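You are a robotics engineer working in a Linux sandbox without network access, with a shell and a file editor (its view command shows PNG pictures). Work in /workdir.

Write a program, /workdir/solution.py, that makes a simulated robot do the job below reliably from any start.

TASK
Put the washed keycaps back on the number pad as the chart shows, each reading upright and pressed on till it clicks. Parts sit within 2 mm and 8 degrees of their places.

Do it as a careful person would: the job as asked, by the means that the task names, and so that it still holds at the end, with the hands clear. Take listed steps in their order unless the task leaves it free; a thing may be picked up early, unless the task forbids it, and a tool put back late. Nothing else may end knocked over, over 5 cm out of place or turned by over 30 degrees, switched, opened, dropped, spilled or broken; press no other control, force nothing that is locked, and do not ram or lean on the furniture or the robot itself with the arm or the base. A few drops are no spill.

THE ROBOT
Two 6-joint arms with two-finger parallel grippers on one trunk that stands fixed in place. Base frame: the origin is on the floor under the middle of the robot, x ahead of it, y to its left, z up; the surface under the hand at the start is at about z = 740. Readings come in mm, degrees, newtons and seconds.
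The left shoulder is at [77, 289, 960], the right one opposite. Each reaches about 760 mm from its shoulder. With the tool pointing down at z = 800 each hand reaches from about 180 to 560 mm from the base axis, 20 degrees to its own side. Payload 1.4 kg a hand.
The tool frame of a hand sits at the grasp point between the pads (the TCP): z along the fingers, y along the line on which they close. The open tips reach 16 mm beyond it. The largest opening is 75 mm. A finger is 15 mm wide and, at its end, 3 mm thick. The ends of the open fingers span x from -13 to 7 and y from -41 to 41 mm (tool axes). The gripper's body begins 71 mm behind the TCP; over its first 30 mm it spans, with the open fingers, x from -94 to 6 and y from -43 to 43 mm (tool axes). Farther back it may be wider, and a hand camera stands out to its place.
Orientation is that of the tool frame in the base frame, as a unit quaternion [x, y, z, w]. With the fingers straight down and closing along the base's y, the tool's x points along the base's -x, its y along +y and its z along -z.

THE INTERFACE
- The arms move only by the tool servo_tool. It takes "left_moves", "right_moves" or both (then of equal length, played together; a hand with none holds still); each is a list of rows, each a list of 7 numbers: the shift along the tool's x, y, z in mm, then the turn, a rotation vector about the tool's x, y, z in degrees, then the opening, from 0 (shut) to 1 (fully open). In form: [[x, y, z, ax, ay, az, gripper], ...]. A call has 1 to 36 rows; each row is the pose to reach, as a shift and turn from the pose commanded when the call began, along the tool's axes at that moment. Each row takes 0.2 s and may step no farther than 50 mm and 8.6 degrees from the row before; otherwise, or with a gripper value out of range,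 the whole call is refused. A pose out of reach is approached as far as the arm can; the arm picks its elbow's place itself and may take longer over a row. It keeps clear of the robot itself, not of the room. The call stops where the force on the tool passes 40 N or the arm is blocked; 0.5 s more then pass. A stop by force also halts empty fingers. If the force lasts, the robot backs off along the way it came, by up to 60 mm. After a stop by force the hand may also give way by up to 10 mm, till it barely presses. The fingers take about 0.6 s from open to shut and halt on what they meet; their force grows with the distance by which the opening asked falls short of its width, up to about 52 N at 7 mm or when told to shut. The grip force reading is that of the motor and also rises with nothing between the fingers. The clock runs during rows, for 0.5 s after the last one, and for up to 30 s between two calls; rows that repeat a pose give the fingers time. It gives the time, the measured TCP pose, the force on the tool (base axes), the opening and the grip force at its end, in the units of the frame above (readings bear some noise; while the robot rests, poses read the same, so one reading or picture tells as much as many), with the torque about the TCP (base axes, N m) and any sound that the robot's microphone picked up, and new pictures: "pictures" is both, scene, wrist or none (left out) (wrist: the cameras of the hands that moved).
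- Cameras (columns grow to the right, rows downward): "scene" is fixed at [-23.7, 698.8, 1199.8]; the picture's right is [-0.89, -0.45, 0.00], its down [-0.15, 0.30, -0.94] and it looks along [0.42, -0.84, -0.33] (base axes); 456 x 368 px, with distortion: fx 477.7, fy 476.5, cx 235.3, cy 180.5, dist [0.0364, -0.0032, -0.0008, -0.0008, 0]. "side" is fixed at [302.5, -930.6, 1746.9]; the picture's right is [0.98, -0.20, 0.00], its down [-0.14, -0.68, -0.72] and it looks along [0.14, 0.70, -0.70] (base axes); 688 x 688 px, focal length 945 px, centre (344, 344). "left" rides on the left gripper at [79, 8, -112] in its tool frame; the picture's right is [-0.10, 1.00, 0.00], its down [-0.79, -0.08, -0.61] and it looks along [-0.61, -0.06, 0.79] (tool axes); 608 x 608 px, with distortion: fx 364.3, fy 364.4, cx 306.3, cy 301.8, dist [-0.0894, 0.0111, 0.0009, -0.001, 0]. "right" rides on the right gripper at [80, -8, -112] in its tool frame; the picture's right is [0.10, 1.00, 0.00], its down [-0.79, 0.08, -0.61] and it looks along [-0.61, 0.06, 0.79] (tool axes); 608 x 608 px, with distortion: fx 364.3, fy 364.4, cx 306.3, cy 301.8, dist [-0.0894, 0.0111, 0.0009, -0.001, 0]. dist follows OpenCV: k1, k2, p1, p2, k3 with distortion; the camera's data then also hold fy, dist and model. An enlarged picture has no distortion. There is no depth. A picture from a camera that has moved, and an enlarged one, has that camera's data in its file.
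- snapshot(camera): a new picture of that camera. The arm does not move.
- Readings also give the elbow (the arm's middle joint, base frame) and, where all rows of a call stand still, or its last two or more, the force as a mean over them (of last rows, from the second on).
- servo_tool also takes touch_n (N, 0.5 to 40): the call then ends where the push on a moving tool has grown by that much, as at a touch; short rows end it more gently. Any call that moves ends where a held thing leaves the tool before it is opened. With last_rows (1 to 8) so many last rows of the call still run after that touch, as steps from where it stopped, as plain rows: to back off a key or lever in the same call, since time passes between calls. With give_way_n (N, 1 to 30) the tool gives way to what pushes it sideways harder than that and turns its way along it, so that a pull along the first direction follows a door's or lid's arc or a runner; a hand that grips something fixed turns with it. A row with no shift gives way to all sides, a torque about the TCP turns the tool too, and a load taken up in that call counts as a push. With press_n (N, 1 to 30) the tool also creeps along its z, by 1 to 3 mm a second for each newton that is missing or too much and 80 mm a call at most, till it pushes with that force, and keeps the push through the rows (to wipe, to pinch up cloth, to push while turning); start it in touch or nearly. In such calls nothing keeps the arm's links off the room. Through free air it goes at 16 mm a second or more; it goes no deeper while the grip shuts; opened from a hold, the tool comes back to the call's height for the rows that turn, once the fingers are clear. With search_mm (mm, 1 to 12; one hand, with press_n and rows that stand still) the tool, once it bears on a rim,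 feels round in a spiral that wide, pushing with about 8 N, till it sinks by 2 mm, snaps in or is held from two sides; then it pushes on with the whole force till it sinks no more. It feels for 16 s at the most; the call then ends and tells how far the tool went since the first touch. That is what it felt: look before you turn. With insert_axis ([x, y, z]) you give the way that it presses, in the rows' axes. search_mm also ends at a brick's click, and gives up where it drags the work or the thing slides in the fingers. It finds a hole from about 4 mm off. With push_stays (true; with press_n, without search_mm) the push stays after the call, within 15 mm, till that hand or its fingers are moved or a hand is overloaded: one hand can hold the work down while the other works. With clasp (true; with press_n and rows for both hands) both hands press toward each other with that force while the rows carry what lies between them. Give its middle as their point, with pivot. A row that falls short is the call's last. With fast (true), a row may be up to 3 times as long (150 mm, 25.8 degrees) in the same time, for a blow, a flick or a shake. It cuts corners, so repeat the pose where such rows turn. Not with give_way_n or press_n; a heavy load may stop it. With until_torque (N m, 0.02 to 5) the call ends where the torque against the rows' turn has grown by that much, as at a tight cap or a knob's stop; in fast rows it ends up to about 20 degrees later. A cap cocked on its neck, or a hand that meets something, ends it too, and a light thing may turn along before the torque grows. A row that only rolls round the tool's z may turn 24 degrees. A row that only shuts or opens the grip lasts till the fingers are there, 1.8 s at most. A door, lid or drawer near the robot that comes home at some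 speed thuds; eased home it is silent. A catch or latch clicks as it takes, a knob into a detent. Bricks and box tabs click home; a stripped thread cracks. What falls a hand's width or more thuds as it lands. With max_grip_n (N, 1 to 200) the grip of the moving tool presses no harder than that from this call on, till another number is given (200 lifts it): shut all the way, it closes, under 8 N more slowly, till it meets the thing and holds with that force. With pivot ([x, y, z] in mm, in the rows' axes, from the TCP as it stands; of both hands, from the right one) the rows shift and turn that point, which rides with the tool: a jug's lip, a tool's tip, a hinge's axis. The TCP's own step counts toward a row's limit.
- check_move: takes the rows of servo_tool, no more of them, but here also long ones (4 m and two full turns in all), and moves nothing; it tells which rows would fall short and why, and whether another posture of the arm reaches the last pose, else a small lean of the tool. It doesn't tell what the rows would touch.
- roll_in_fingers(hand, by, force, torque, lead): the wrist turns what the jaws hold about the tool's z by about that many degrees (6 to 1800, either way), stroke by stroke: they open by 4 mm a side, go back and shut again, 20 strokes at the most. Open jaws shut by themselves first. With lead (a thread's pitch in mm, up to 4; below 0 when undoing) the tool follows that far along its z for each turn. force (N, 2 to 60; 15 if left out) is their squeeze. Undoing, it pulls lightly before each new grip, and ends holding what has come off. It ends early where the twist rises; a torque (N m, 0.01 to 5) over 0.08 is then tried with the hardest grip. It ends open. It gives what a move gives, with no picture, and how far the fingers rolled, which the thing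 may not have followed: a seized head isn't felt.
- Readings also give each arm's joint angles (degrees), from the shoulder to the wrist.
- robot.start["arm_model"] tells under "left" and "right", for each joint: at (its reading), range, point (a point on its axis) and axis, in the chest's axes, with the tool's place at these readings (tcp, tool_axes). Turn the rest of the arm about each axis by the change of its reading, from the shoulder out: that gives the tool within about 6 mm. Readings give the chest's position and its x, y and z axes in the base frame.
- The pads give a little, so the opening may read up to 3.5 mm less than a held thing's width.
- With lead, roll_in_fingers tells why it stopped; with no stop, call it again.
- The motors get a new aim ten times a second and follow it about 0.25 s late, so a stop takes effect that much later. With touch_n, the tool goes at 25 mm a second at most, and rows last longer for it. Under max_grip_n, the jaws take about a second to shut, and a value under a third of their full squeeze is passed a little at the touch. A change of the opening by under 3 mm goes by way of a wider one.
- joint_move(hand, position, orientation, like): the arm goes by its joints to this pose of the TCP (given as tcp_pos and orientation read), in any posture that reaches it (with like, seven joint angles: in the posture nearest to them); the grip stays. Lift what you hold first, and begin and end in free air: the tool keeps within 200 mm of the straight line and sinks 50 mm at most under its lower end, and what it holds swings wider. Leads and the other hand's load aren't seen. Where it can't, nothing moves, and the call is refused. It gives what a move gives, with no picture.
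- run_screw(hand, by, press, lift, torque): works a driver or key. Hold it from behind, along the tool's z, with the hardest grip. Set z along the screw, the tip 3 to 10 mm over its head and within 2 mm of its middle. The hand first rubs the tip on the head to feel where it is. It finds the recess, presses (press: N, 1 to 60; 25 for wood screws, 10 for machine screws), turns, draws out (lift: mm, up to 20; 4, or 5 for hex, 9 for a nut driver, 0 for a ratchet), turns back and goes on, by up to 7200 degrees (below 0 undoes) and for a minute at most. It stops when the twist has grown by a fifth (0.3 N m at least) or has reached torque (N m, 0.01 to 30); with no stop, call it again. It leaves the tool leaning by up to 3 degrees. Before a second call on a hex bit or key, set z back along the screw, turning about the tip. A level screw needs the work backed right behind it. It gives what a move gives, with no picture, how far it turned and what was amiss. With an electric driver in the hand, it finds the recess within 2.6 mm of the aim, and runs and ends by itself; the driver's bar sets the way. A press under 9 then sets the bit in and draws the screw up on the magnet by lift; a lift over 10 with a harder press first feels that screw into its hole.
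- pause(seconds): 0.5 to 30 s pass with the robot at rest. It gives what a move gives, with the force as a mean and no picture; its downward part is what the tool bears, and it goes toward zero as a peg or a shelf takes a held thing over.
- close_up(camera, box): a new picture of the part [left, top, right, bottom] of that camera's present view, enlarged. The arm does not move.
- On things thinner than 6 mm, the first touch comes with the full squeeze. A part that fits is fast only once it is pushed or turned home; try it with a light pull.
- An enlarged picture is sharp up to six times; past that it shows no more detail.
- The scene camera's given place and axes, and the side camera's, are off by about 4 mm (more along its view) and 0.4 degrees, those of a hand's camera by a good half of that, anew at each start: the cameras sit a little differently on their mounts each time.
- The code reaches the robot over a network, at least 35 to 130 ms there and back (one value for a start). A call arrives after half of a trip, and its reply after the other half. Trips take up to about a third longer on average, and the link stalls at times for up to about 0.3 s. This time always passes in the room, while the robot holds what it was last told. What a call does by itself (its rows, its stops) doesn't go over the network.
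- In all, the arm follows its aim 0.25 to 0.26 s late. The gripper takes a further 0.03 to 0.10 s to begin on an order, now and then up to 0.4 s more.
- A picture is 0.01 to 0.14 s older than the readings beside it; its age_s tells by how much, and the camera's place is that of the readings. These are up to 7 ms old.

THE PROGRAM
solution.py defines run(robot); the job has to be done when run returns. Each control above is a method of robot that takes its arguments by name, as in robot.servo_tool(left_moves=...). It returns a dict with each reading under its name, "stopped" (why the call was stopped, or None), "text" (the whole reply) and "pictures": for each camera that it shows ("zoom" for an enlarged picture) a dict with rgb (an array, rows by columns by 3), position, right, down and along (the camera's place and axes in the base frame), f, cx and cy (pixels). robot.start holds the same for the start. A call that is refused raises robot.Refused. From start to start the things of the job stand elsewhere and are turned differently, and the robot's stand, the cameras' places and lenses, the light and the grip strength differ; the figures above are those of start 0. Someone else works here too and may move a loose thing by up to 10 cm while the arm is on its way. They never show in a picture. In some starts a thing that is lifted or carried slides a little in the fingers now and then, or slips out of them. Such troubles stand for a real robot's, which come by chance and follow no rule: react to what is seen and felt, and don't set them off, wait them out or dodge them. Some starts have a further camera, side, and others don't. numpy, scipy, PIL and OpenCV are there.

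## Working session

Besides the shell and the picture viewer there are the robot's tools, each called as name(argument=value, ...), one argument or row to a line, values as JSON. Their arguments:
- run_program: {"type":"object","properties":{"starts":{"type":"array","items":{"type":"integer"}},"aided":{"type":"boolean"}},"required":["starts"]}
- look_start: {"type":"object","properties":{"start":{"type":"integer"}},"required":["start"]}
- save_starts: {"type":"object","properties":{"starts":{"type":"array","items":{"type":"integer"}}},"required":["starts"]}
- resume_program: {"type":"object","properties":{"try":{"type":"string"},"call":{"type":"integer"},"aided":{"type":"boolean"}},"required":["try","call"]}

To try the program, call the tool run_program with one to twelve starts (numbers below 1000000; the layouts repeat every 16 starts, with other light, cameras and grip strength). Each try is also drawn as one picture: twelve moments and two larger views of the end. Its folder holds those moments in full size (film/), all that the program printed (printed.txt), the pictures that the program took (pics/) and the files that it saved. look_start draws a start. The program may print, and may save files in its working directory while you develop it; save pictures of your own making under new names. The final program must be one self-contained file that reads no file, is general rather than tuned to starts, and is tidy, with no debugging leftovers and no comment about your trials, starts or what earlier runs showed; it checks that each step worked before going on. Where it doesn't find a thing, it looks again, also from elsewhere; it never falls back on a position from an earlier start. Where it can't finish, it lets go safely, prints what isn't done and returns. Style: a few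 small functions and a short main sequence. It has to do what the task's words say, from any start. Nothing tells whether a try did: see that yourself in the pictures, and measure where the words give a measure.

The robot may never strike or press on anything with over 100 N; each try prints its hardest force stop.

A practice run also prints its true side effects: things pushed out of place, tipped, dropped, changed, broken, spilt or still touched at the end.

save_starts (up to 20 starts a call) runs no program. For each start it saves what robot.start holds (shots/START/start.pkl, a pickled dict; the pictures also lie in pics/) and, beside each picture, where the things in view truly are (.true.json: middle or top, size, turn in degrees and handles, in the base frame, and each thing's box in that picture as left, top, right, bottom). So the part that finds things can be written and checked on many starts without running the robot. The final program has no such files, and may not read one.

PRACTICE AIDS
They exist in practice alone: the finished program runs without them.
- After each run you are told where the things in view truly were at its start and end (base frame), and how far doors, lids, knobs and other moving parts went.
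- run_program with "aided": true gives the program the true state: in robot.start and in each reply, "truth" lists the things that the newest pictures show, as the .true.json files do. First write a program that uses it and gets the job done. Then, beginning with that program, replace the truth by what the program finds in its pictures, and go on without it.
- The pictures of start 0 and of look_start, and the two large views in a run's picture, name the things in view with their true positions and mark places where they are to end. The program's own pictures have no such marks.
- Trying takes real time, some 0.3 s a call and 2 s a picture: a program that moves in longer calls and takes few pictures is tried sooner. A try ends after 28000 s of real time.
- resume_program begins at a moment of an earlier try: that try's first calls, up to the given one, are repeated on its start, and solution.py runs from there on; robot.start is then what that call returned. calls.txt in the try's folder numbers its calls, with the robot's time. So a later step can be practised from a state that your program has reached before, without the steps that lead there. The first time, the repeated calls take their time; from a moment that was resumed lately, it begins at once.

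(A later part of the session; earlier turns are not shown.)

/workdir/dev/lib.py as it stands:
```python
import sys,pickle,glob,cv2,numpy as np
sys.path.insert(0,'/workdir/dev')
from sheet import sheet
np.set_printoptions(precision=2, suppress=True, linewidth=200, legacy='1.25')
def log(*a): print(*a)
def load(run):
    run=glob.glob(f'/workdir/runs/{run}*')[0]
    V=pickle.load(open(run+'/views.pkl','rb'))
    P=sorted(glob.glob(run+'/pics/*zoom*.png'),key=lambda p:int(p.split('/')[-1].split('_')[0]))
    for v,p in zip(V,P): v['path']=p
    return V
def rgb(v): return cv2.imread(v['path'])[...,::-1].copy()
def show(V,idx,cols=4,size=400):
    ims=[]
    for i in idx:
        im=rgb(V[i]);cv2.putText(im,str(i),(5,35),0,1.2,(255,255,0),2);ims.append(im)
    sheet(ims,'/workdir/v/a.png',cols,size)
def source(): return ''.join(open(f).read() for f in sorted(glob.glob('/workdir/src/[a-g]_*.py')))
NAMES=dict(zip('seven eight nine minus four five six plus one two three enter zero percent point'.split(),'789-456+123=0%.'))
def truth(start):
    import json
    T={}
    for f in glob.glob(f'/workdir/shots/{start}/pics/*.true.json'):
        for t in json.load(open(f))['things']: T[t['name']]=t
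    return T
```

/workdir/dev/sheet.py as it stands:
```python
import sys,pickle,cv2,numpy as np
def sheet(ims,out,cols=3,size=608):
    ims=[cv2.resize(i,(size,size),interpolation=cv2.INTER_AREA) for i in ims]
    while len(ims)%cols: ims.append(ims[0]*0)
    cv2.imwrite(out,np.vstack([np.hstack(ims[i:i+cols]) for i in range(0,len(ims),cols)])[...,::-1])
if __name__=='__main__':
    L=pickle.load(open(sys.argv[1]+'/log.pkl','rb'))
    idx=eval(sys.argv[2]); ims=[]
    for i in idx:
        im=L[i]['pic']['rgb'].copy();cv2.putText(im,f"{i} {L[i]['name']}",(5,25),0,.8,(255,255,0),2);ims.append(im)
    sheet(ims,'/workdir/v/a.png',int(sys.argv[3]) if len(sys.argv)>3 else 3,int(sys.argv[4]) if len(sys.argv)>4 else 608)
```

```bash
cd /workdir; sed -n '196,209p;267,285p;423,450p;529,560p' runs/011_start14/log.txt | cut -c1-170; echo; sed -n '55,70p;184,206p;232,262p' runs/011_start7/log.txt | cut -c1-170
```

```text
[100/230] HANDLE - [317.92  72.81 752.56] 1 direct ('right', array([28.,  0.,  0.]), array([ 61.,  53.,  63.,  64.,   0., -83.]))
[101/232]   cap - 1.15 [-0.67  0.25  3.75] [ 0.57 -0.53  0.16]
[101/232]   err [ 2.41 -0.09 20.08]
[102/234]   cap - 1.16 [-0.8   0.17  0.14] [0.03 0.02 0.05]
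[102/234]   err [ 0.3  -0.59  6.6 ]
[103/236]   cap - 1.12 [-0.63  0.63 -0.07] [ 0.01  0.22 -0.  ]
[103/236]   err [0.75 0.19 2.48]
[104/238]   cap - 1.17 [-0.02 -0.09  0.19] [-0.06 -0.24  0.09]
[104/238]   err [0.02 0.02 0.03]
[104/240]    reply: ['stopped in row 4 (right hand): the held thing left the tool; the commanded pose is now the measured one'] None
[104/240]   width 0.0
[105/243] SEARCH [306.45  69.47 751.  ] 1 360
[106/244] find [317.43  73.88 753.  ] ('-', array([318.4 ,  73.4 , 752.62]), 1) 1.22
[106/244] HANDLE - [318.4   73.4  752.62] 1 direct ('right', array([28.,  5.,  0.]), array([55., 57., 54., 64., -0.,  1.]))
[128/301] HANDLE 5 [483.81  30.16 754.32] 0 direct ('left', array([28., 15.,  0.]), array([-32.,  58.,  52.,  56.,  -4.,  16.]))
[129/304]   cap 5 1.28 [-2.5  -1.95 -2.41] [-0.47 -0.27 -0.1 ]
[129/304]   err [ 4.2   1.85 27.55]
[130/306]   cap 5 1.27 [-0.36 -0.32  0.28] [0.03 0.13 0.07]
[130/306]   err [0.48 0.09 7.14]
[131/308]   cap 5 1.26 [ 0.12 -0.18 -0.2 ] [-0.06 -0.1  -0.02]
[131/308]   err [-0.12  0.43  1.67]
[132/310]   cap 5 1.25 [ 0.12  0.51 -0.31] [0.1  0.04 0.01]
[132/310]   err [-0.13  0.41  0.87]
[133/312]   cap 5 1.26 [-0.14 -0.23  0.15] [-0.05  0.01  0.03]
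[133/312]   err [0.41 0.04 0.32]
[133/314]   width 15.2
[134/315]   cap 5 1.26 [0.05 0.05 0.09] [ 0.04  0.16 -0.19]
[134/315]   held [4.63 0.07 6.57]
[134/316]    reply: ['stopped in row 9 (left hand): the held thing left the tool; the commanded pose is now the measured one'] None
[134/316] TRAVEL FAILED [ 10.95 -27.26   4.16  -3.93  -1.71 -15.75] stopped in row 9 (left hand): the held thing left the tool; the commanded pose is now the measured one
[135/319] SEARCH [455.74 -21.71 751.  ] 1 343
[136/320] find [479.16  26.02 753.  ] ('5', array([479.34,  26.37, 754.59]), 0) 1.25
[136/320] HANDLE 5 [479.34  26.37 754.59] 0 direct ('left', array([28., 15.,  0.]), array([-33.,  57.,  53.,  55.,  -2.,   7.]))
[187/454] HANDLE 3 [500.36 -19.89 754.33] 0 direct ('right', array([28., 15.,  0.]), array([ 32.,  67.,  33.,  73.,  13., -63.]))
[188/456]   cap 3 1.27 [0.38 1.68 1.2 ] [-0.06 -0.36 -0.06]
[188/456]   err [-1.11 -1.01 22.47]
[189/458]   cap 3 1.24 [-0.41 -0.48 -0.62] [-0.18  0.13 -0.06]
[189/458]   err [0.43 0.45 8.82]
[190/460]   cap 3 1.22 [-0.27  0.47  0.03] [ 0.11 -0.03 -0.03]
[190/460]   err [0.78 0.66 1.89]
[191/462]   cap 3 1.2 [-0.07  0.    0.34] [ 0.   -0.07  0.08]
[191/462]   err [ 0.3  -0.53  0.29]
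[191/464]   width 15.4
[192/465]   cap 3 1.17 [ 0.07 -0.03 -0.05] [-0.1  -0.16  0.21]
[192/465]   held [ 3.26 -0.15  6.88]
[193/467]   cap None 0.87 [-4.01 -0.83  2.95] [-1.3   0.84  0.53]
[193/467] SLID
[193/467]   pad 286 0.77 [415.39 -50.46 771.58   0.19   0.15 -90.54]
[193/467]   miss [ 2.86 -5.73 18.6 ] [-1.56  0.49  0.74] -0.9 -2.6
[194/469]   cap None 0.8 [ 0.95  0.74 -0.99] [-0.13 -0.11 -0.16]
[194/469] SLID
[194/469]   pad 283 0.81 [415.08 -50.58 771.15   0.02   0.09 -90.5 ]
[194/469]   miss [-2.    1.09 10.72] [-0.22  0.33 -0.16] 3.5 -2.6
[195/471]   pad 270 0.8 [415.6  -51.57 769.87  -0.16   0.17 -90.63]
[195/471]   miss [-1.98 -0.21  8.12] [0.07 0.02 0.15] 9.1 -2.6
[196/473]   pad 268 0.8 [416.2  -52.48 769.33  -0.19   0.19 -90.75]
[196/473]   miss [-1.71 -1.07  3.83] [-0.03 -0.1   0.38] 12.3 -2.6
[196/473]   end [-1.71 -1.07  3.83] 12.3
[197/476]   cap None 0.45 [ 1.97  2.43 -7.04] [ 5.31 -2.56  3.96]
[197/476] NOT SEATED 3
[198/478] SEARCH [425.5  -51.48 751.  ] 0 343
[238/580] HANDLE . [376.14  51.76 754.28] 0 direct ('right', array([28.,  5.,  0.]), array([ 51.,  60.,  48.,  69.,   4., -45.]))
[239/582]   cap . 1.26 [-1.73  1.24  1.46] [-0.06 -0.08 -0.08]
[239/582]   err [ 0.81 -0.37 25.14]
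[240/584]   cap . 1.24 [-0.73  0.64  0.64] [ 0.06 -0.03  0.12]
[240/584]   err [ 0.9  -1.3   5.89]
[241/586]   cap . 1.23 [-0.61  0.35 -0.56] [-0.    0.02 -0.06]
[241/586]   err [0.97 0.02 2.12]
[242/588]   cap . 1.24 [ 0.46 -0.63  0.22] [ 0.1   0.09 -0.03]
[242/588]   err [0.89 0.56 0.66]
[242/590]   width 15.8
[243/591]   cap . 1.2 [-0.1   1.28  1.18] [-0.37 -1.08 -0.64]
[243/591]   held [ 0.92 -0.15  6.08]
[244/593]   cap . 1.28 [-0.5  -0.11  0.67] [0.1  1.69 1.13]
[244/593]   pad 237 0.81 [415.81 -51.55 771.02   0.21   0.19 -90.72]
[244/593]   miss [ 0.75 -1.64 16.85] [-0.25 -0.13  0.38] 1.1 -2.6
[245/595]   cap . 1.27 [-0.54 -0.13  0.72] [0.09 1.49 1.  ]
[245/595]   pad 235 0.8 [416.18 -51.67 770.54   0.15   0.14 -90.56]
[245/595]   miss [-0.58  0.48 11.85] [0.21 0.17 0.  ] 0.9 -2.6
[246/597]   pad 204 0.78 [416.16 -51.68 770.36   0.17   0.18 -90.57]
[246/597]   miss [ 1.29 -1.87  3.92] [-0.35 -0.21 -0.12] 1.2 -2.6
[247/599]   pad 194 0.76 [416.43 -51.89 770.52   0.13   0.06 -90.58]
[247/599]   miss [ 2.24 -4.61  0.84] [-1.09 -0.44 -0.11] 1.7 -2.6
[248/601]   pad 191 0.74 [416.32 -51.45 770.85   0.16   0.19 -90.5 ]
[248/601]   miss [ 2.24 -5.2  -0.39] [-0.68 -0.21 -0.07] 0.9 -2.6
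[249/603]   pad 193 0.74 [416.16 -51.07 771.14   0.22   0.04 -90.42]
[249/603]   miss [ 1.97 -4.97 -0.  ] [-0.35 -0.05 -0.04] 0.3 -2.6
[249/604]   end [ 1.96 -4.38 -0.99] 2.3
[250/607]   cap None 0.36 [0.51 0.21 5.24] [-0.88  0.62 -0.04]
[250/607] NOT SEATED .
[251/609] SEARCH [395.5  -51.24 751.  ] 1 343
[252/610] find [330.14 -63.01 753.  ] ('.', array([330.61, -62.35, 754.28]), 0) 1.16
[252/610] HANDLE . [330.61 -62.35 754.28] 0 direct ('right', array([28.,  0.,  0.]), array([ 47.,  38.,  89.,  52.,   0., -56.]))

[42/75] HANDLE 0 [ 641.84 -136.62  752.22] 44 shift ('right', array([28., 35.,  0.]), array([ 19.,  69.,  35.,  46., -19.,  29.]))
[43/77]   cap None 0.71 [ 0.38  0.77 -0.1 ] [ 0.11 -0.03  0.32]
[43/77]   err [ 0.07  2.91 23.86]
[44/79]   cap None 0.61 [ 0.64 -1.72 -0.33] [ 0.13  0.09 -0.52]
[44/79] PICK: cap changed
[45/81] SEARCH [ 636.23 -151.37  751.  ] 1 365
[46/82] find [ 639.47 -138.84  753.  ] (None, array([ 642.18, -138.  ,  751.73]), 44) 0.84
[47/84] find [ 639.47 -138.84  753.  ] (None, array([ 641.43, -134.49,  751.56]), 44) 0.91
[48/86] find [ 639.47 -138.84  753.  ] ('0', array([ 641.97, -136.6 ,  752.16]), 44) 1.2
[48/86] HANDLE None [ 663.29 -184.37  747.13] 180 shift ('right', array([28., 50.,  0.]), array([12., 58., 68.,  4., -4.,  3.]))
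[49/88]   cap None 0.62 [ 0.47  0.68 -0.16] [-0.21  0.09  0.2 ]
[49/88] PICK: cap changed
[50/90] SEARCH [ 666.58 -181.01  751.  ] 1 378
[51/91] find [ 659.14 -186.26  753.  ] (None, array([ 663.19, -185.63,  746.83]), 180) 0.74
[52/93] find [ 659.14 -186.26  753.  ] (None, array([ 663.77, -186.85,  746.81]), 180) 0.76
[52/93] HANDLE 0 [ 641.97 -136.6   752.16] 44 shift ('right', array([28., 35.,  0.]), array([ 19.,  69.,  35.,  46., -19.,  29.]))
[113/219] HANDLE 9 [559.8  -32.91 753.52] 0 direct ('right', array([28., 25.,  0.]), array([ 26.,  70.,  28.,  63.,  17., -41.]))
[114/221]   cap 9 1.26 [-2.31  5.59  1.49] [0.12 0.09 0.25]
[114/221]   err [ 2.15 -6.67 22.14]
[115/223]   cap 9 1.25 [-0.25 -0.28  0.2 ] [-0.02 -0.03 -0.03]
[115/223]   err [0.73 1.15 8.27]
[116/225]   cap 9 1.23 [ 0.89 -0.67  0.4 ] [-0.03  0.   -0.15]
[116/225]   err [-0.76  0.49  0.35]
[116/227]   width 15.8
[117/228]   cap 9 1.24 [0.12 0.35 0.34] [ 0.01 -0.02 -0.6 ]
[117/228]   held [5.42 0.02 5.02]
[118/230]   cap 9 1.19 [ 0.25 -0.01 -0.24] [ 0.09 -0.23 -0.14]
[118/230]   pad 208 0.78 [476.83 -93.72 771.85  -0.07  -0.04 -89.58]
[118/230]   miss [-0.05 -3.36 16.56] [-0.28  0.4   0.73] -1.3 -2.6
[119/232]   cap 9 1.15 [-2.67 -0.23  1.74] [-3.23  1.24  1.93]
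[119/232] SLID
[119/232]   pad 201 0.8 [475.82 -91.75 771.28  -0.12  -0.1  -89.34]
[119/232]   miss [ 1.1  -1.27 14.04] [-2.86  1.13  1.34] -0.2 -2.6
[120/234]   pad 190 0.86 [475.83 -91.6  771.5    0.02  -0.2  -89.29]
[120/234]   miss [0.05 0.   1.85] [-0.35 -0.1   0.16] 1.4 -2.6
[120/235]   end [ 0.73  1.61 -0.09] 5.4
[121/238]   cap None 0.46 [ 3.76 -0.88  0.83] [ 4.27 -7.7  -0.9 ]
[121/238] NOT SEATED 9
[122/240] SEARCH [515.53 -92.78 751.  ] 0 339
[147/297] HANDLE - [513.14  85.86 753.06] 0 direct ('right', array([28., 30.,  0.]), array([41., 68., 36., 46., -5.,  8.]))
[148/300]   cap - 1.25 [-3.18  4.35  3.23] [-0.03  0.05  0.22]
[148/300]   err [-0.1  -3.9  19.23]
[149/302]   cap - 1.23 [-0.5  -0.02  0.12] [-0.01 -0.    0.05]
[149/302]   err [ 0.98 -0.19  7.52]
[150/304]   cap - 1.14 [-0.15  0.14 -0.12] [ 0.07  0.01 -0.11]
[150/304]   err [-0.13  0.44  1.34]
[151/306]   cap - 1.04 [1.04 0.01 0.14] [-0.78 -0.11 -0.31]
[151/306]   err [-0.75  0.06 -0.48]
[151/308]   width 16.3
[152/309]   cap - 1.1 [0.12 0.13 1.8 ] [ 0.54 -0.17  0.27]
[152/309]   held [4.7  0.04 4.54]
[153/311]   cap None 0.78 [-3.19 -0.19  1.73] [-2.59  0.94  1.54]
[153/311] SLID
[153/311]   pad 169 0.68 [477.16 -93.83 771.9   -0.15  -0.32 -89.64]
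[153/311]   miss [ 0.67 -5.39 19.23] [-2.6   1.35  2.2 ] 1.3 -2.6
[154/313]   cap None 0.78 [ 0.66 -0.25 -0.31] [ 0.11 -0.72 -1.5 ]
[154/313]   pad 167 0.7 [475.93 -91.69 771.16  -0.07  -0.2  -89.31]
[154/313]   miss [ 1.64  2.26 10.59] [-0.14  0.04 -0.4 ] -0.1 -2.6
[155/315]   pad 167 0.69 [475.94 -91.88 771.08  -0.09  -0.39 -89.3 ]
[155/315]   miss [-0.32  1.17  4.67] [-0.15 -0.   -0.22] 1.2 -2.6
[156/317]   pad 175 0.72 [476.16 -92.23 770.96  -0.1   -0.32 -89.31]
[156/317]   miss [-0.44  0.8   2.4 ] [ 0.39  0.16 -0.16] 0.9 -2.6
[157/319]   pad 178 0.7 [476.06 -92.76 770.65  -0.03  -0.23 -89.45]
[157/319]   miss [-0.35  0.66  1.66] [ 0.29 -0.01  0.21] 1.9 -2.6
[157/320]   end [-0.79  2.13  0.39] 7.6
[158/323]   cap None 0.28 [2.92 2.87 2.21] [2.53 2.46 4.29]
[158/323] NOT SEATED -
[159/325] SEARCH [ 515.89 -122.78  751.  ] 1 338
[160/326] find [ 563.4  -113.79  753.  ] ('-', array([ 563.03, -113.51,  753.61]), 0) 1.12
[160/326] HANDLE - [ 563.03 -113.51  753.61] 0 direct ('right', array([ 28., -20.,   0.]), array([10., 73., 28., 78., 20., 93.]))
```

```bash
cd /workdir/dev; python -c "
from lib import *
V=load('011_start14'); show(V,[192,193,194,195,196,197,244,245,246,247,249,250],4,450)
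"; cp ../v/a.png ../v/b.png;  python -c "
from lib import *
V=load('011_start7'); show(V,[117,118,119,120,121,152,153,154,157,158,44,49],4,450)
"
```

```text
(no output)
```

View /workdir/v/b.png

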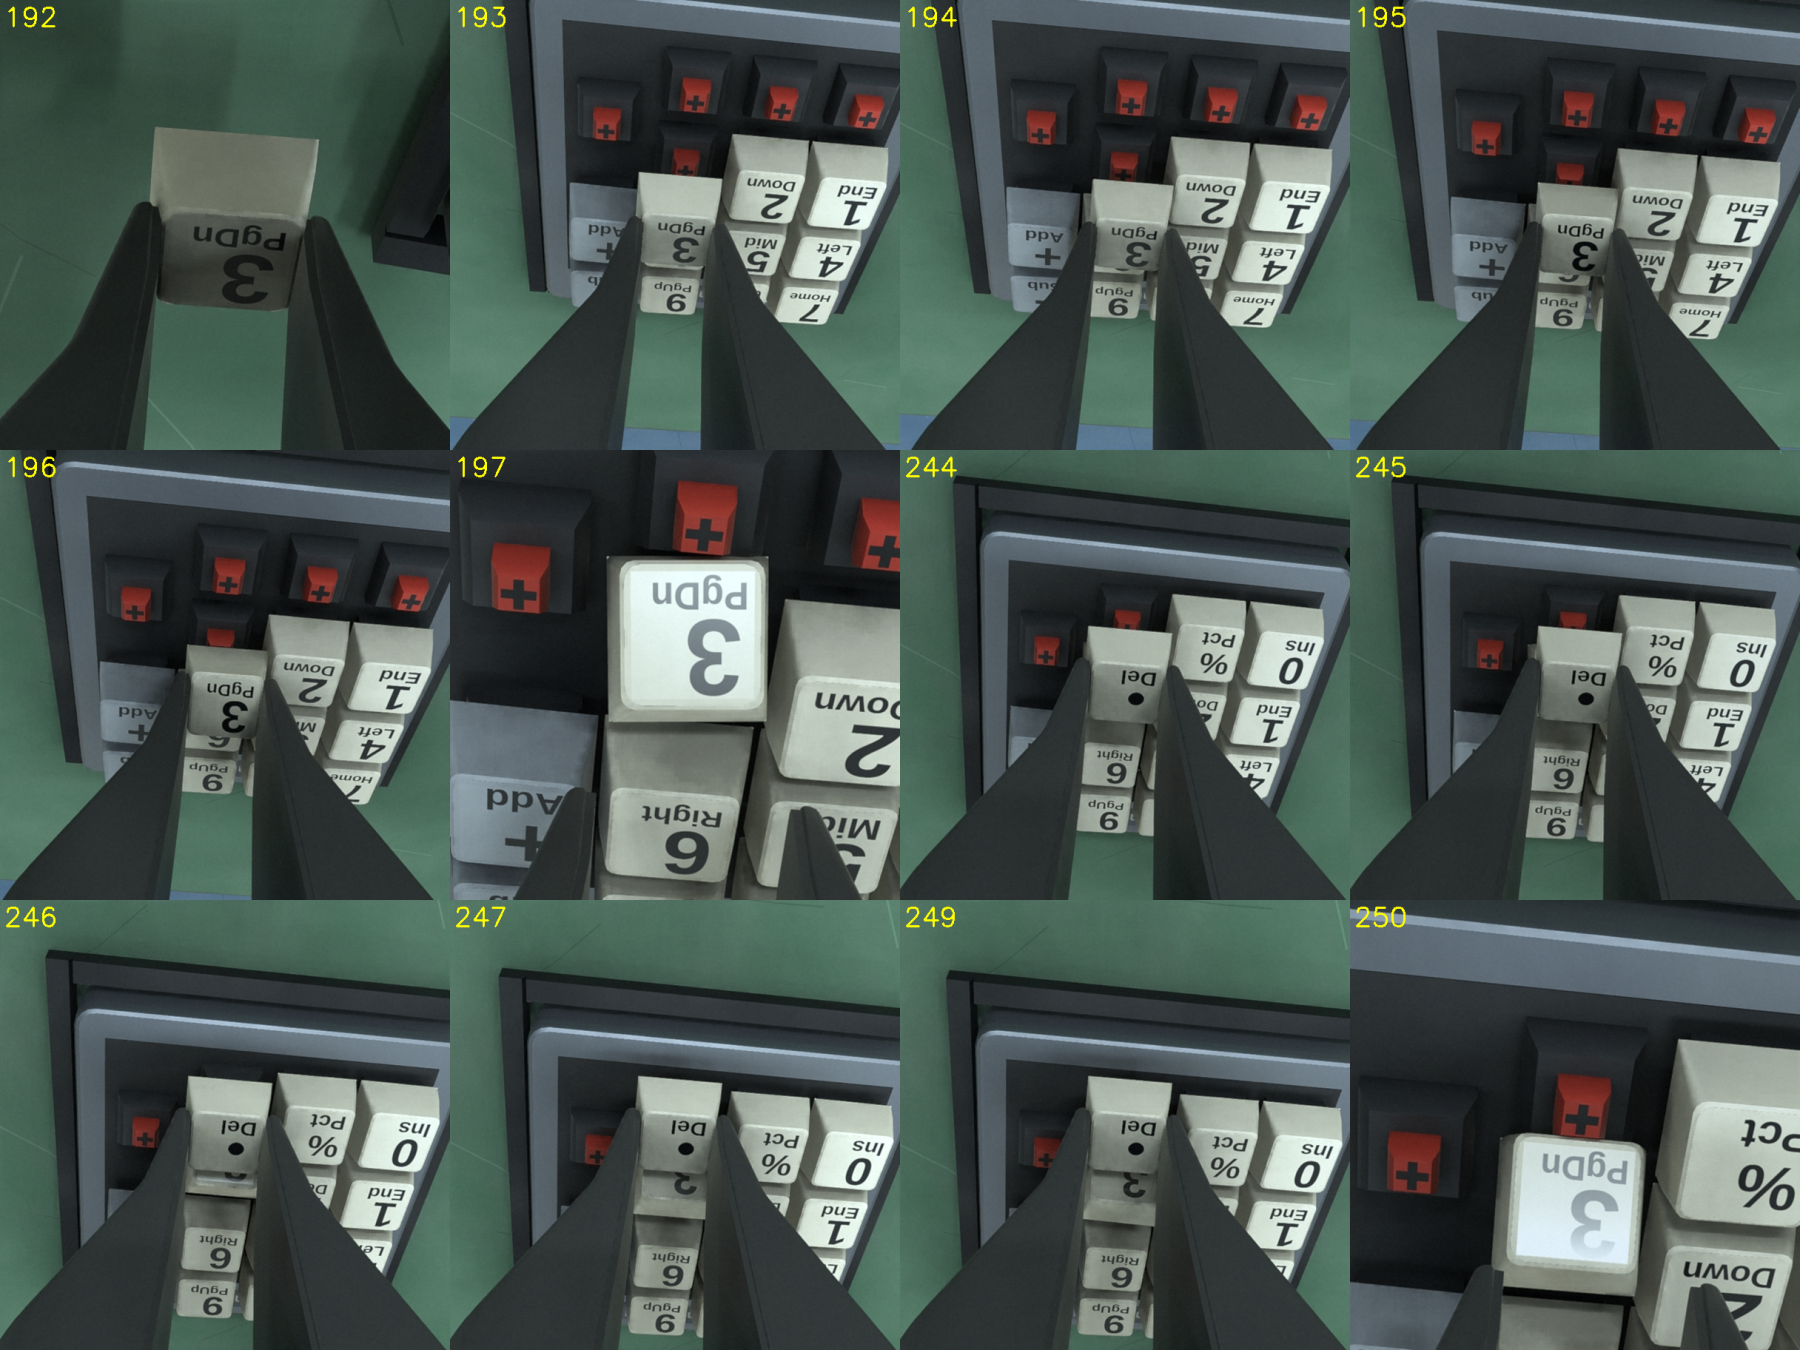

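View /workdir/v/a.png

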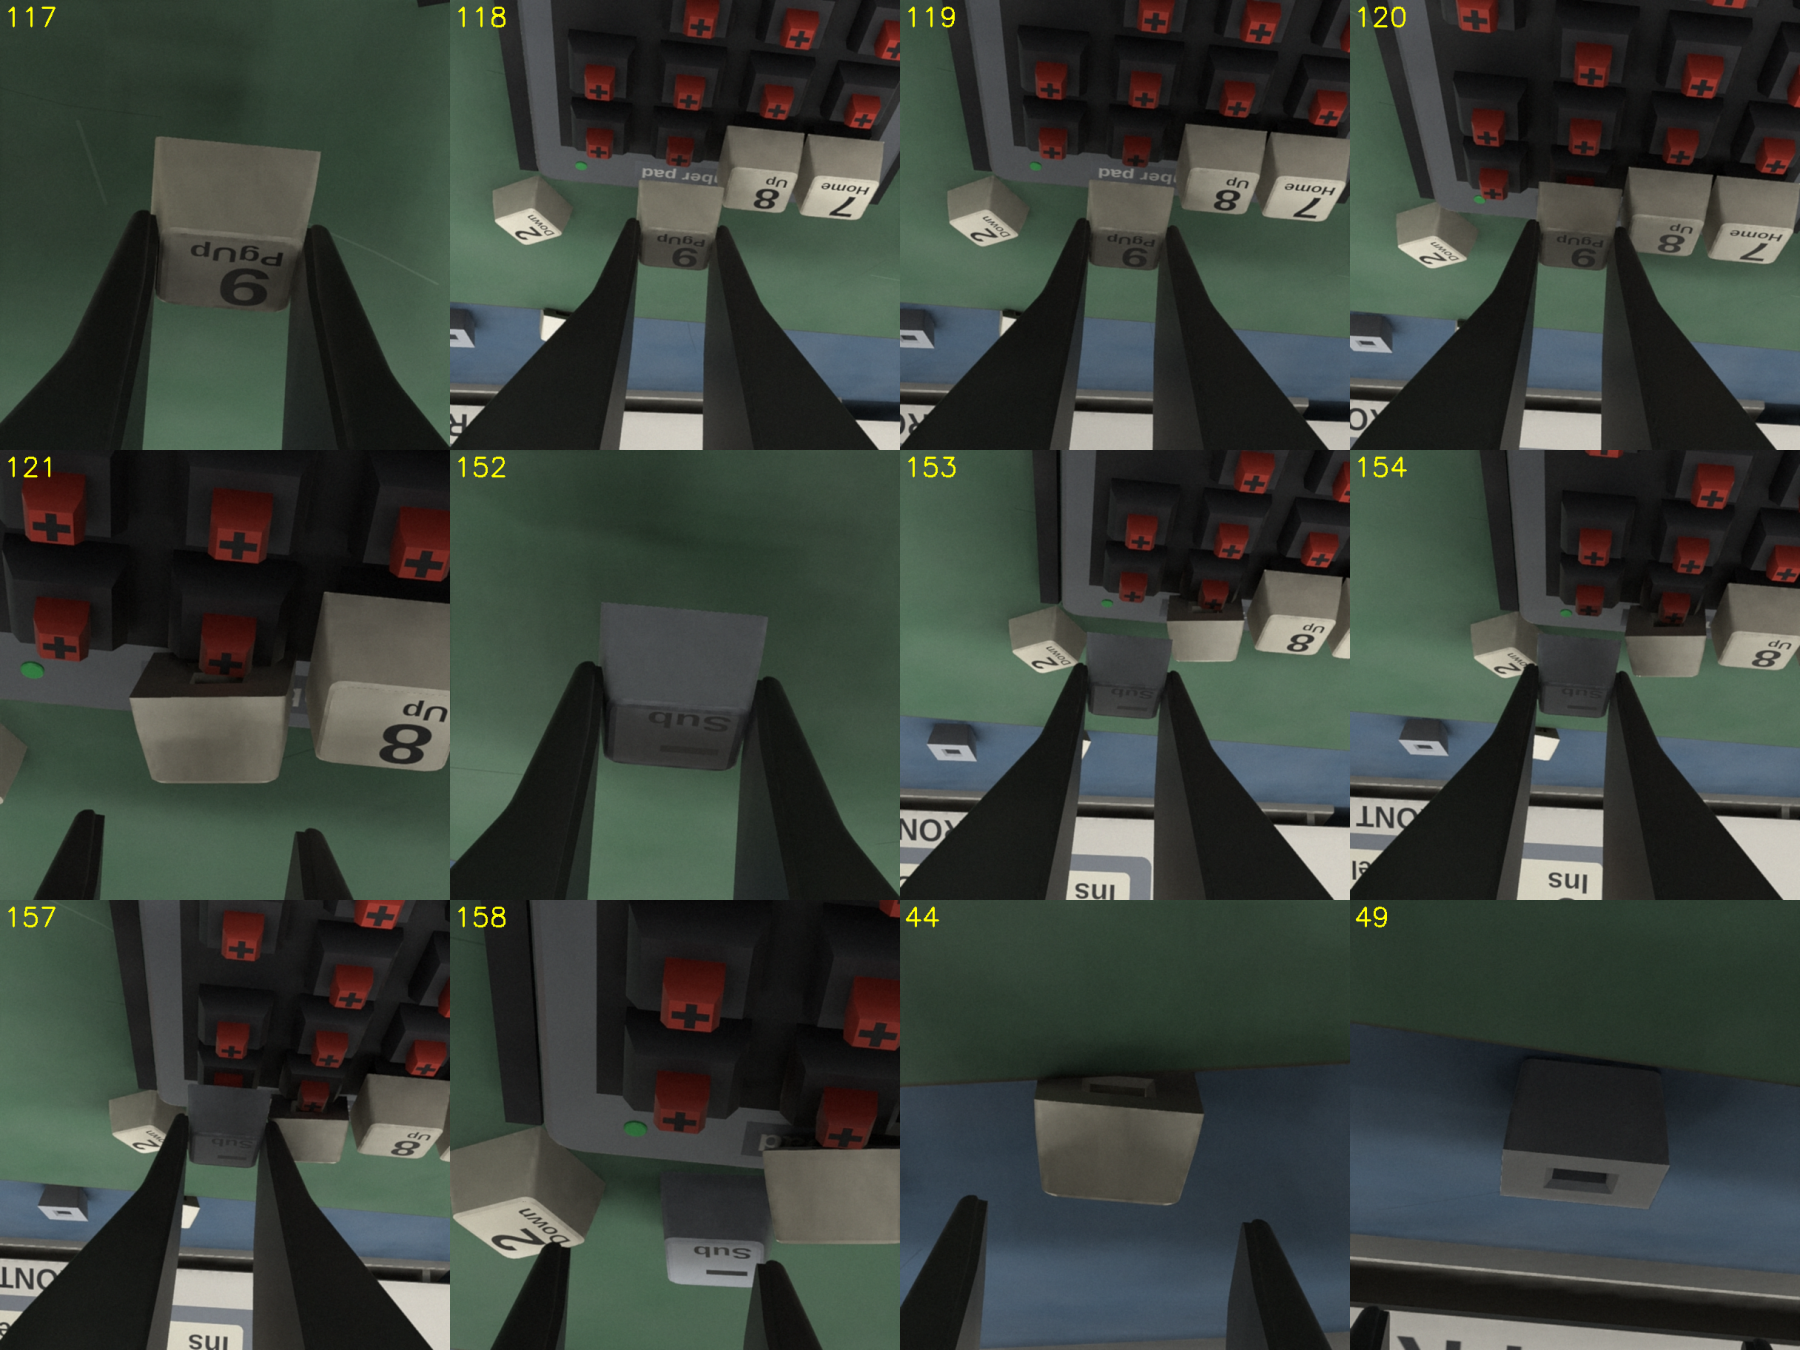

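```bash
cd /workdir; grep -n -E 'HANDLE|SEATED|pop|FAILED|changed|SLID|SET DOWN| end |left the' runs/011_start8/log.txt | cut -c1-150; 
```

```text
51:[38/67] HANDLE 2 [ 603.25 -180.58  750.37] 46 shift ('right', array([28., 25.,  0.]), array([ 15.,  66.,  39.,  56., -16.,  37.]))
65:[44/80] SET DOWN [330.  -70.  757.8] pitch 50.0 cap tilt 11.483332803113893
68:[46/87] HANDLE . [ 505.72 -262.21  752.85] 39 shift ('right', array([28., 20.,  0.]), array([-4., 40., 92., 23., 17., 20.]))
82:[52/100] SET DOWN [ 370.   -170.    758.28] pitch 50.0 cap tilt 1.7859000373431104
85:[54/107] HANDLE 7 [605.72 109.9  754.63] 0 shift ('left', array([28., 35.,  0.]), array([-16.,  60.,  52.,  36., -17.,  26.]))
95:[58/117] SET DOWN [310.   -10.   758.69] pitch 35.0 cap tilt 0.42354380112382634
106:[68/140] HANDLE 7 [307.74 -14.78 753.3 ] 0 direct ('right', array([28., 25.,  0.]), array([ 49.,  28., 110.,  17.,  -2.,   3.]))
119:[74/154] SLID
133:[79/165]   end [-3.88 -0.05  0.94] 4.2
135:[80/168] NOT SEATED 7
152:[96/208] HANDLE 8 [581.54 191.61 752.78] 0 shift ('left', array([28., 30.,  0.]), array([ -7.,  59.,  52.,  52., -25.,  54.]))
164:[101/220] SET DOWN [310.   -10.   758.66] pitch 30.0 cap tilt 0.49144163978669747
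167:[103/227] HANDLE 8 [309.89 -13.09 754.21] 0 direct ('right', array([28., 30.,  0.]), array([ 50.,  26., 115.,   9.,  -2.,   4.]))
180:[109/241] SLID
184:[110/243] SLID
191:[112/248]   end [ 0.1  -0.96 -2.25] -0.2
195:[113/254] SEATED 8
196:[113/254] HANDLE 9 [361.82  28.65 754.5 ] 0 direct ('right', array([28., 20.,  0.]), array([ 46.,  43.,  80.,  41.,  13., -38.]))
220:[123/276]   end [ 0.39  0.62 -2.83] 2.0
224:[124/282] SEATED 9
225:[124/282] HANDLE - [557.75  34.91 753.94] 0 shift ('left', array([28., 30.,  0.]), array([-30.,  59.,  53.,  39.,   8., -14.]))
227:[125/285] PICK: cap changed
231:[128/290] HANDLE - [474.13  74.87 752.06] 0 direct ('right', array([28., 30.,  0.]), array([ 46.,  63.,  44.,  52., -22.,  44.]))
246:[135/306] SLID
256:[138/312]   end [-0.03 -0.54  4.59] 6.5
260:[139/318] SEATED -
261:[139/318] HANDLE 4 [263.45 -75.76 753.75] 0 direct ('right', array([28., 30.,  0.]), array([ 43.,  15., 132.,   7.,  15., -28.]))
285:[149/340]   end [ 0.57  0.42 -1.16] -0.1
289:[150/346] SEATED 4
290:[150/346] HANDLE 5 [532.35 113.44 754.69] 0 shift ('left', array([28., 20.,  0.]), array([-20.,  56.,  56.,  52., -12.,  35.]))
302:[155/358] SET DOWN [330.     0.   755.63] pitch 20.0 cap tilt 0.8528231017191814
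303:[155/359]    reply: ['stopped in row 23 (left hand): the held thing left the tool; the commanded pose is now the measured one'] None
304:[155/359] TRAVEL FAILED [ 0.6  -0.3   1.71 -0.14 -0.1  -0.24] stopped in row 23 (left hand): the held thing left the tool; the commanded pose is n
307:[157/365] HANDLE 5 [338.31   0.5  753.92] 0 direct ('right', array([28., 30.,  0.]), array([ 49.,  30., 107.,  13.,  -6.,  10.]))
322:[164/380] SLID
336:[169/391]   end [ 3.23 -1.44 -1.75] 7.1
343:[170/401] SEATED 5
349:[171/409] SEATED 8
355:[172/417] SEATED 4
361:[173/425] SEATED 9
366:[174/432] SEATED -
367:[174/432] HANDLE 6 [458.78 176.82 755.01] 0 shift ('left', array([28.,  0.,  0.]), array([-12.,  49.,  70.,  61.,   0., -58.]))
379:[179/444] SET DOWN [330.     0.   755.29] pitch 0.0 cap tilt 0.926201017647386
382:[181/452] HANDLE 6 [331.69   3.12 754.41] 1 direct ('right', array([28.,  0.,  0.]), array([ 54.,  43.,  80.,  56.,   0., -81.]))
391:[185/462]    reply: ['stopped in row 3 (right hand): the held thing left the tool; the commanded pose is now the measured one'] None
395:[187/465] HANDLE 6 [332.64   2.54 754.78] 0 direct ('right', array([28.,  0.,  0.]), array([ 54.,  43.,  80.,  57.,   0., -81.]))
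404:[191/475]    reply: ['stopped in row 4 (right hand): the held thing left the tool; the commanded pose is now the measured one'] None
408:[193/478] HANDLE 6 [331.29   1.85 754.68] 0 direct ('right', array([28., 15.,  0.]), array([48., 38., 89., 38., -1.,  4.]))
436:[205/504]   end [ 0.41 -0.26 -2.46] -0.2
440:[206/510] SEATED 6
447:[207/519] SEATED 9
451:[208/524] SEATED 5
452:[208/524] HANDLE + [436.89 108.42 754.97] 0 shift ('left', array([28.,  0.,  0.]), array([-33.,  48.,  72.,  60.,   0.,  71.]))
462:[212/534] SET DOWN [330.     0.   757.02] pitch 0.0 cap tilt 1.1788108270541686
463:[212/535]    reply: ['stopped in row 14 (left hand): the held thing left the tool; the commanded pose is now the measured one'] None
464:[212/535] TRAVEL FAILED [-26.59 -81.68  31.93   0.31  -0.01 -86.51] stopped in row 14 (left hand): the held thing left the tool; the commanded pos
471:[218/547] HANDLE + [393.4   98.92 751.95] 0 direct ('right', array([28., 15.,  0.]), array([50., 64., 41., 62., -7., 27.]))
484:[224/561] SLID
488:[225/563] SLID
493:[226/565]   end [0.26 2.   3.71] 4.8
495:[227/568] NOT SEATED +
512:[243/609] HANDLE 1 [396.17  -0.67 754.62] 0 shift ('right', array([28.,  0.,  0.]), array([36., 53., 62., 65.,  0., 72.]))
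522:[247/619] SET DOWN [ 320.   -130.    755.32] pitch 0.0 cap tilt 0.5332132852072027
525:[249/626] HANDLE 1 [ 320.93 -131.32  753.61] 0 direct ('right', array([28., 30.,  0.]), array([ 31.,  16., 132.,   3.,   7., -12.]))
549:[259/649]   end [-1.19  0.65 -0.64] -0.4
558:[260/661] NOT SEATED 1
575:[276/699] HANDLE 2 [326.65 -61.3  754.29] 0 direct ('right', array([28., 20.,  0.]), array([ 42.,  27., 109.,  24.,   1.,  -3.]))
599:[286/720]   end [ 6.23 -0.19 -2.24] 6.0
601:[287/723] NOT SEATED 2
618:[303/761] HANDLE 3 [391.6   56.68 754.46] 0 direct ('right', array([28.,  0.,  0.]), array([ 42.,  56.,  56.,  68.,  -0., 107.]))
633:[310/776] SLID
635:[310/776] SET DOWN [310.   -70.   755.25] pitch 0.0 cap tilt 0.7768614843436608
638:[312/783] HANDLE 3 [312.91 -72.15 754.22] 0 direct ('right', array([28.,  0.,  0.]), array([ 49.,  31., 102.,  47.,   0., -85.]))
652:[318/797] SET DOWN [310.   -70.   757.07] pitch 0.0 cap tilt 1.9179740062170847
655:[320/804] HANDLE 3 [311.44 -71.37 754.26] 0 direct ('right', array([28.,  5.,  0.]), array([ 47.,  31., 102.,  47.,   5., -88.]))
668:[326/817] SLID
670:[326/817] SET DOWN [310.   -70.   756.69] pitch 5.0 cap tilt 0.9727605183517042
673:[328/824] HANDLE 3 [313.48 -74.02 754.09] 0 direct ('right', array([28.,  5.,  0.]), array([ 47.,  31., 102.,  47.,   5., -88.]))
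692:[336/841] SET DOWN [310.   -70.   756.09] pitch 5.0 cap tilt 0.6685408229896193
695:[338/848] HANDLE 3 [311.33 -72.53 754.55] 0 direct ('right', array([28.,  5.,  0.]), array([ 47.,  30., 102.,  47.,   5., -88.]))
710:[345/863] SLID
715:[346/865] SET DOWN [310.   -70.   755.05] pitch 5.0 cap tilt 0.9840471276523829
718:[348/872] HANDLE 0 [415.93 -62.68 753.78] 0 shift ('right', array([28.,  0.,  0.]), array([29., 51., 65., 63., -0., 55.]))
732:[354/885] SET DOWN [ 410.   -120.    755.66] pitch 0.0 cap tilt 0.47573060708612314
735:[356/892] HANDLE 0 [ 412.89 -122.4   753.24] 0 direct ('left', array([28., 30.,  0.]), array([-51.,  55.,  61.,  34.,   3.,  -5.]))
750:[363/908] SLID
754:[364/910] SLID
765:[368/918]   end [-8.11 -8.15 -0.82] 20.1
767:[369/921] NOT SEATED 0
788:[389/967] HANDLE % [ 496.43 -188.72  753.3 ] 0 direct ('right', array([28., 25.,  0.]), array([ 17.,  42.,  83.,  37., -18.,  43.]))
799:[394/978] SLID
803:[395/980] SLID
814:[399/988]   end [-2.49 -5.11  1.3 ] 5.3
818:[400/994] SEATED %
819:[400/994] HANDLE . [ 369.71 -170.57  752.74] 0 direct ('right', array([28., 15.,  0.]), array([ 23.,  27., 109.,  30.,   6., -22.]))
841:[409/1014]   end [-0.1   0.19 -1.97] 0.7
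845:[410/1020] SEATED .
846:[410/1020] HANDLE = [501.53 153.6  753.66] 0 direct ('left', array([28., 25.,  0.]), array([-16.,  43.,  82.,  33., -11.,  26.]))
868:[419/1042]   end [-0.13 -0.62 -2.45] 0.6
872:[420/1048] SEATED =
873:[420/1048] HANDLE 3 [313.72 -72.23 754.47] 0 direct ('right', array([28., 25.,  0.]), array([ 42.,  22., 120.,  14.,   2.,  -4.]))
901:[432/1075]   end [ 3.31 -0.14  0.73] 3.6
902:[432/1076]    reply: ['heard: pop'] pop
904:[433/1078] NOT SEATED 3
909:[434/1085] SEATED .
911:[435/1089]    reply: ['heard: pop'] pop
917:[435/1093] SEATED 6
923:[436/1101] SEATED =
929:[437/1109] SEATED %
935:[438/1117] SEATED 5
970:[472/1202] HANDLE None [498.77  39.58 752.03] 180 shift ('left', array([28., 50.,  0.]), array([-26.,  42., 100.,  -9., -18.,  15.]))
984:[478/1217] SET DOWN [360.    20.   755.91] pitch 30.0 cap tilt 100.28696448247958
988:[481/1226] HANDLE None [358.97  19.62 755.48] 99 shift ('right', array([28., 50.,  0.]), array([ 52.,  32., 120., -20., -17.,  15.]))
990:[482/1229] PICK: cap changed
994:[485/1235] HANDLE None [359.21  19.71 755.72] 99 shift ('right', array([28., 50.,  0.]), array([ 52.,  32., 120., -20., -16.,  14.]))
996:[486/1238] PICK: cap changed
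1000:[489/1244] HANDLE None [358.74  19.77 755.63] 99 shift ('left', array([28., 45.,  0.]), array([-57.,  42.,  88.,  47.,  45., -86.]))
1002:[490/1246] PICK: cap changed
1006:[493/1251] HANDLE None [358.75  19.64 755.65] 99 shift ('left', array([ 28., -30.,   0.]), array([-61.,  47.,  87.,  48.,  30.,  88.]))
1020:[499/1265] SET DOWN [360.    20.   756.24] pitch 50.0 cap tilt 18.71671827096551
1023:[501/1272] HANDLE 0 [359.89  20.34 753.08] 0 direct ('right', array([28., 25.,  0.]), array([  43.,   53.,   63.,   73.,   24., -109.]))
1036:[507/1286] SLID
1041:[508/1288] SET DOWN [310.   -70.   757.76] pitch 25.0 cap tilt 0.5330040219130269
1044:[510/1295] HANDLE 0 [308.3  -72.13 753.75] 0 direct ('left', array([28., 25.,  0.]), array([-57.,  39.,  90.,  27.,   5., -12.]))
1057:[516/1309] SLID
1071:[521/1319]   end [ 0.21 -1.34  2.03] 6.4
1073:[522/1322] NOT SEATED 0
1078:[523/1329] SEATED %
1083:[524/1336] SEATED .
1089:[525/1344] SEATED 4
1091:[526/1346] NOT SEATED 5
```

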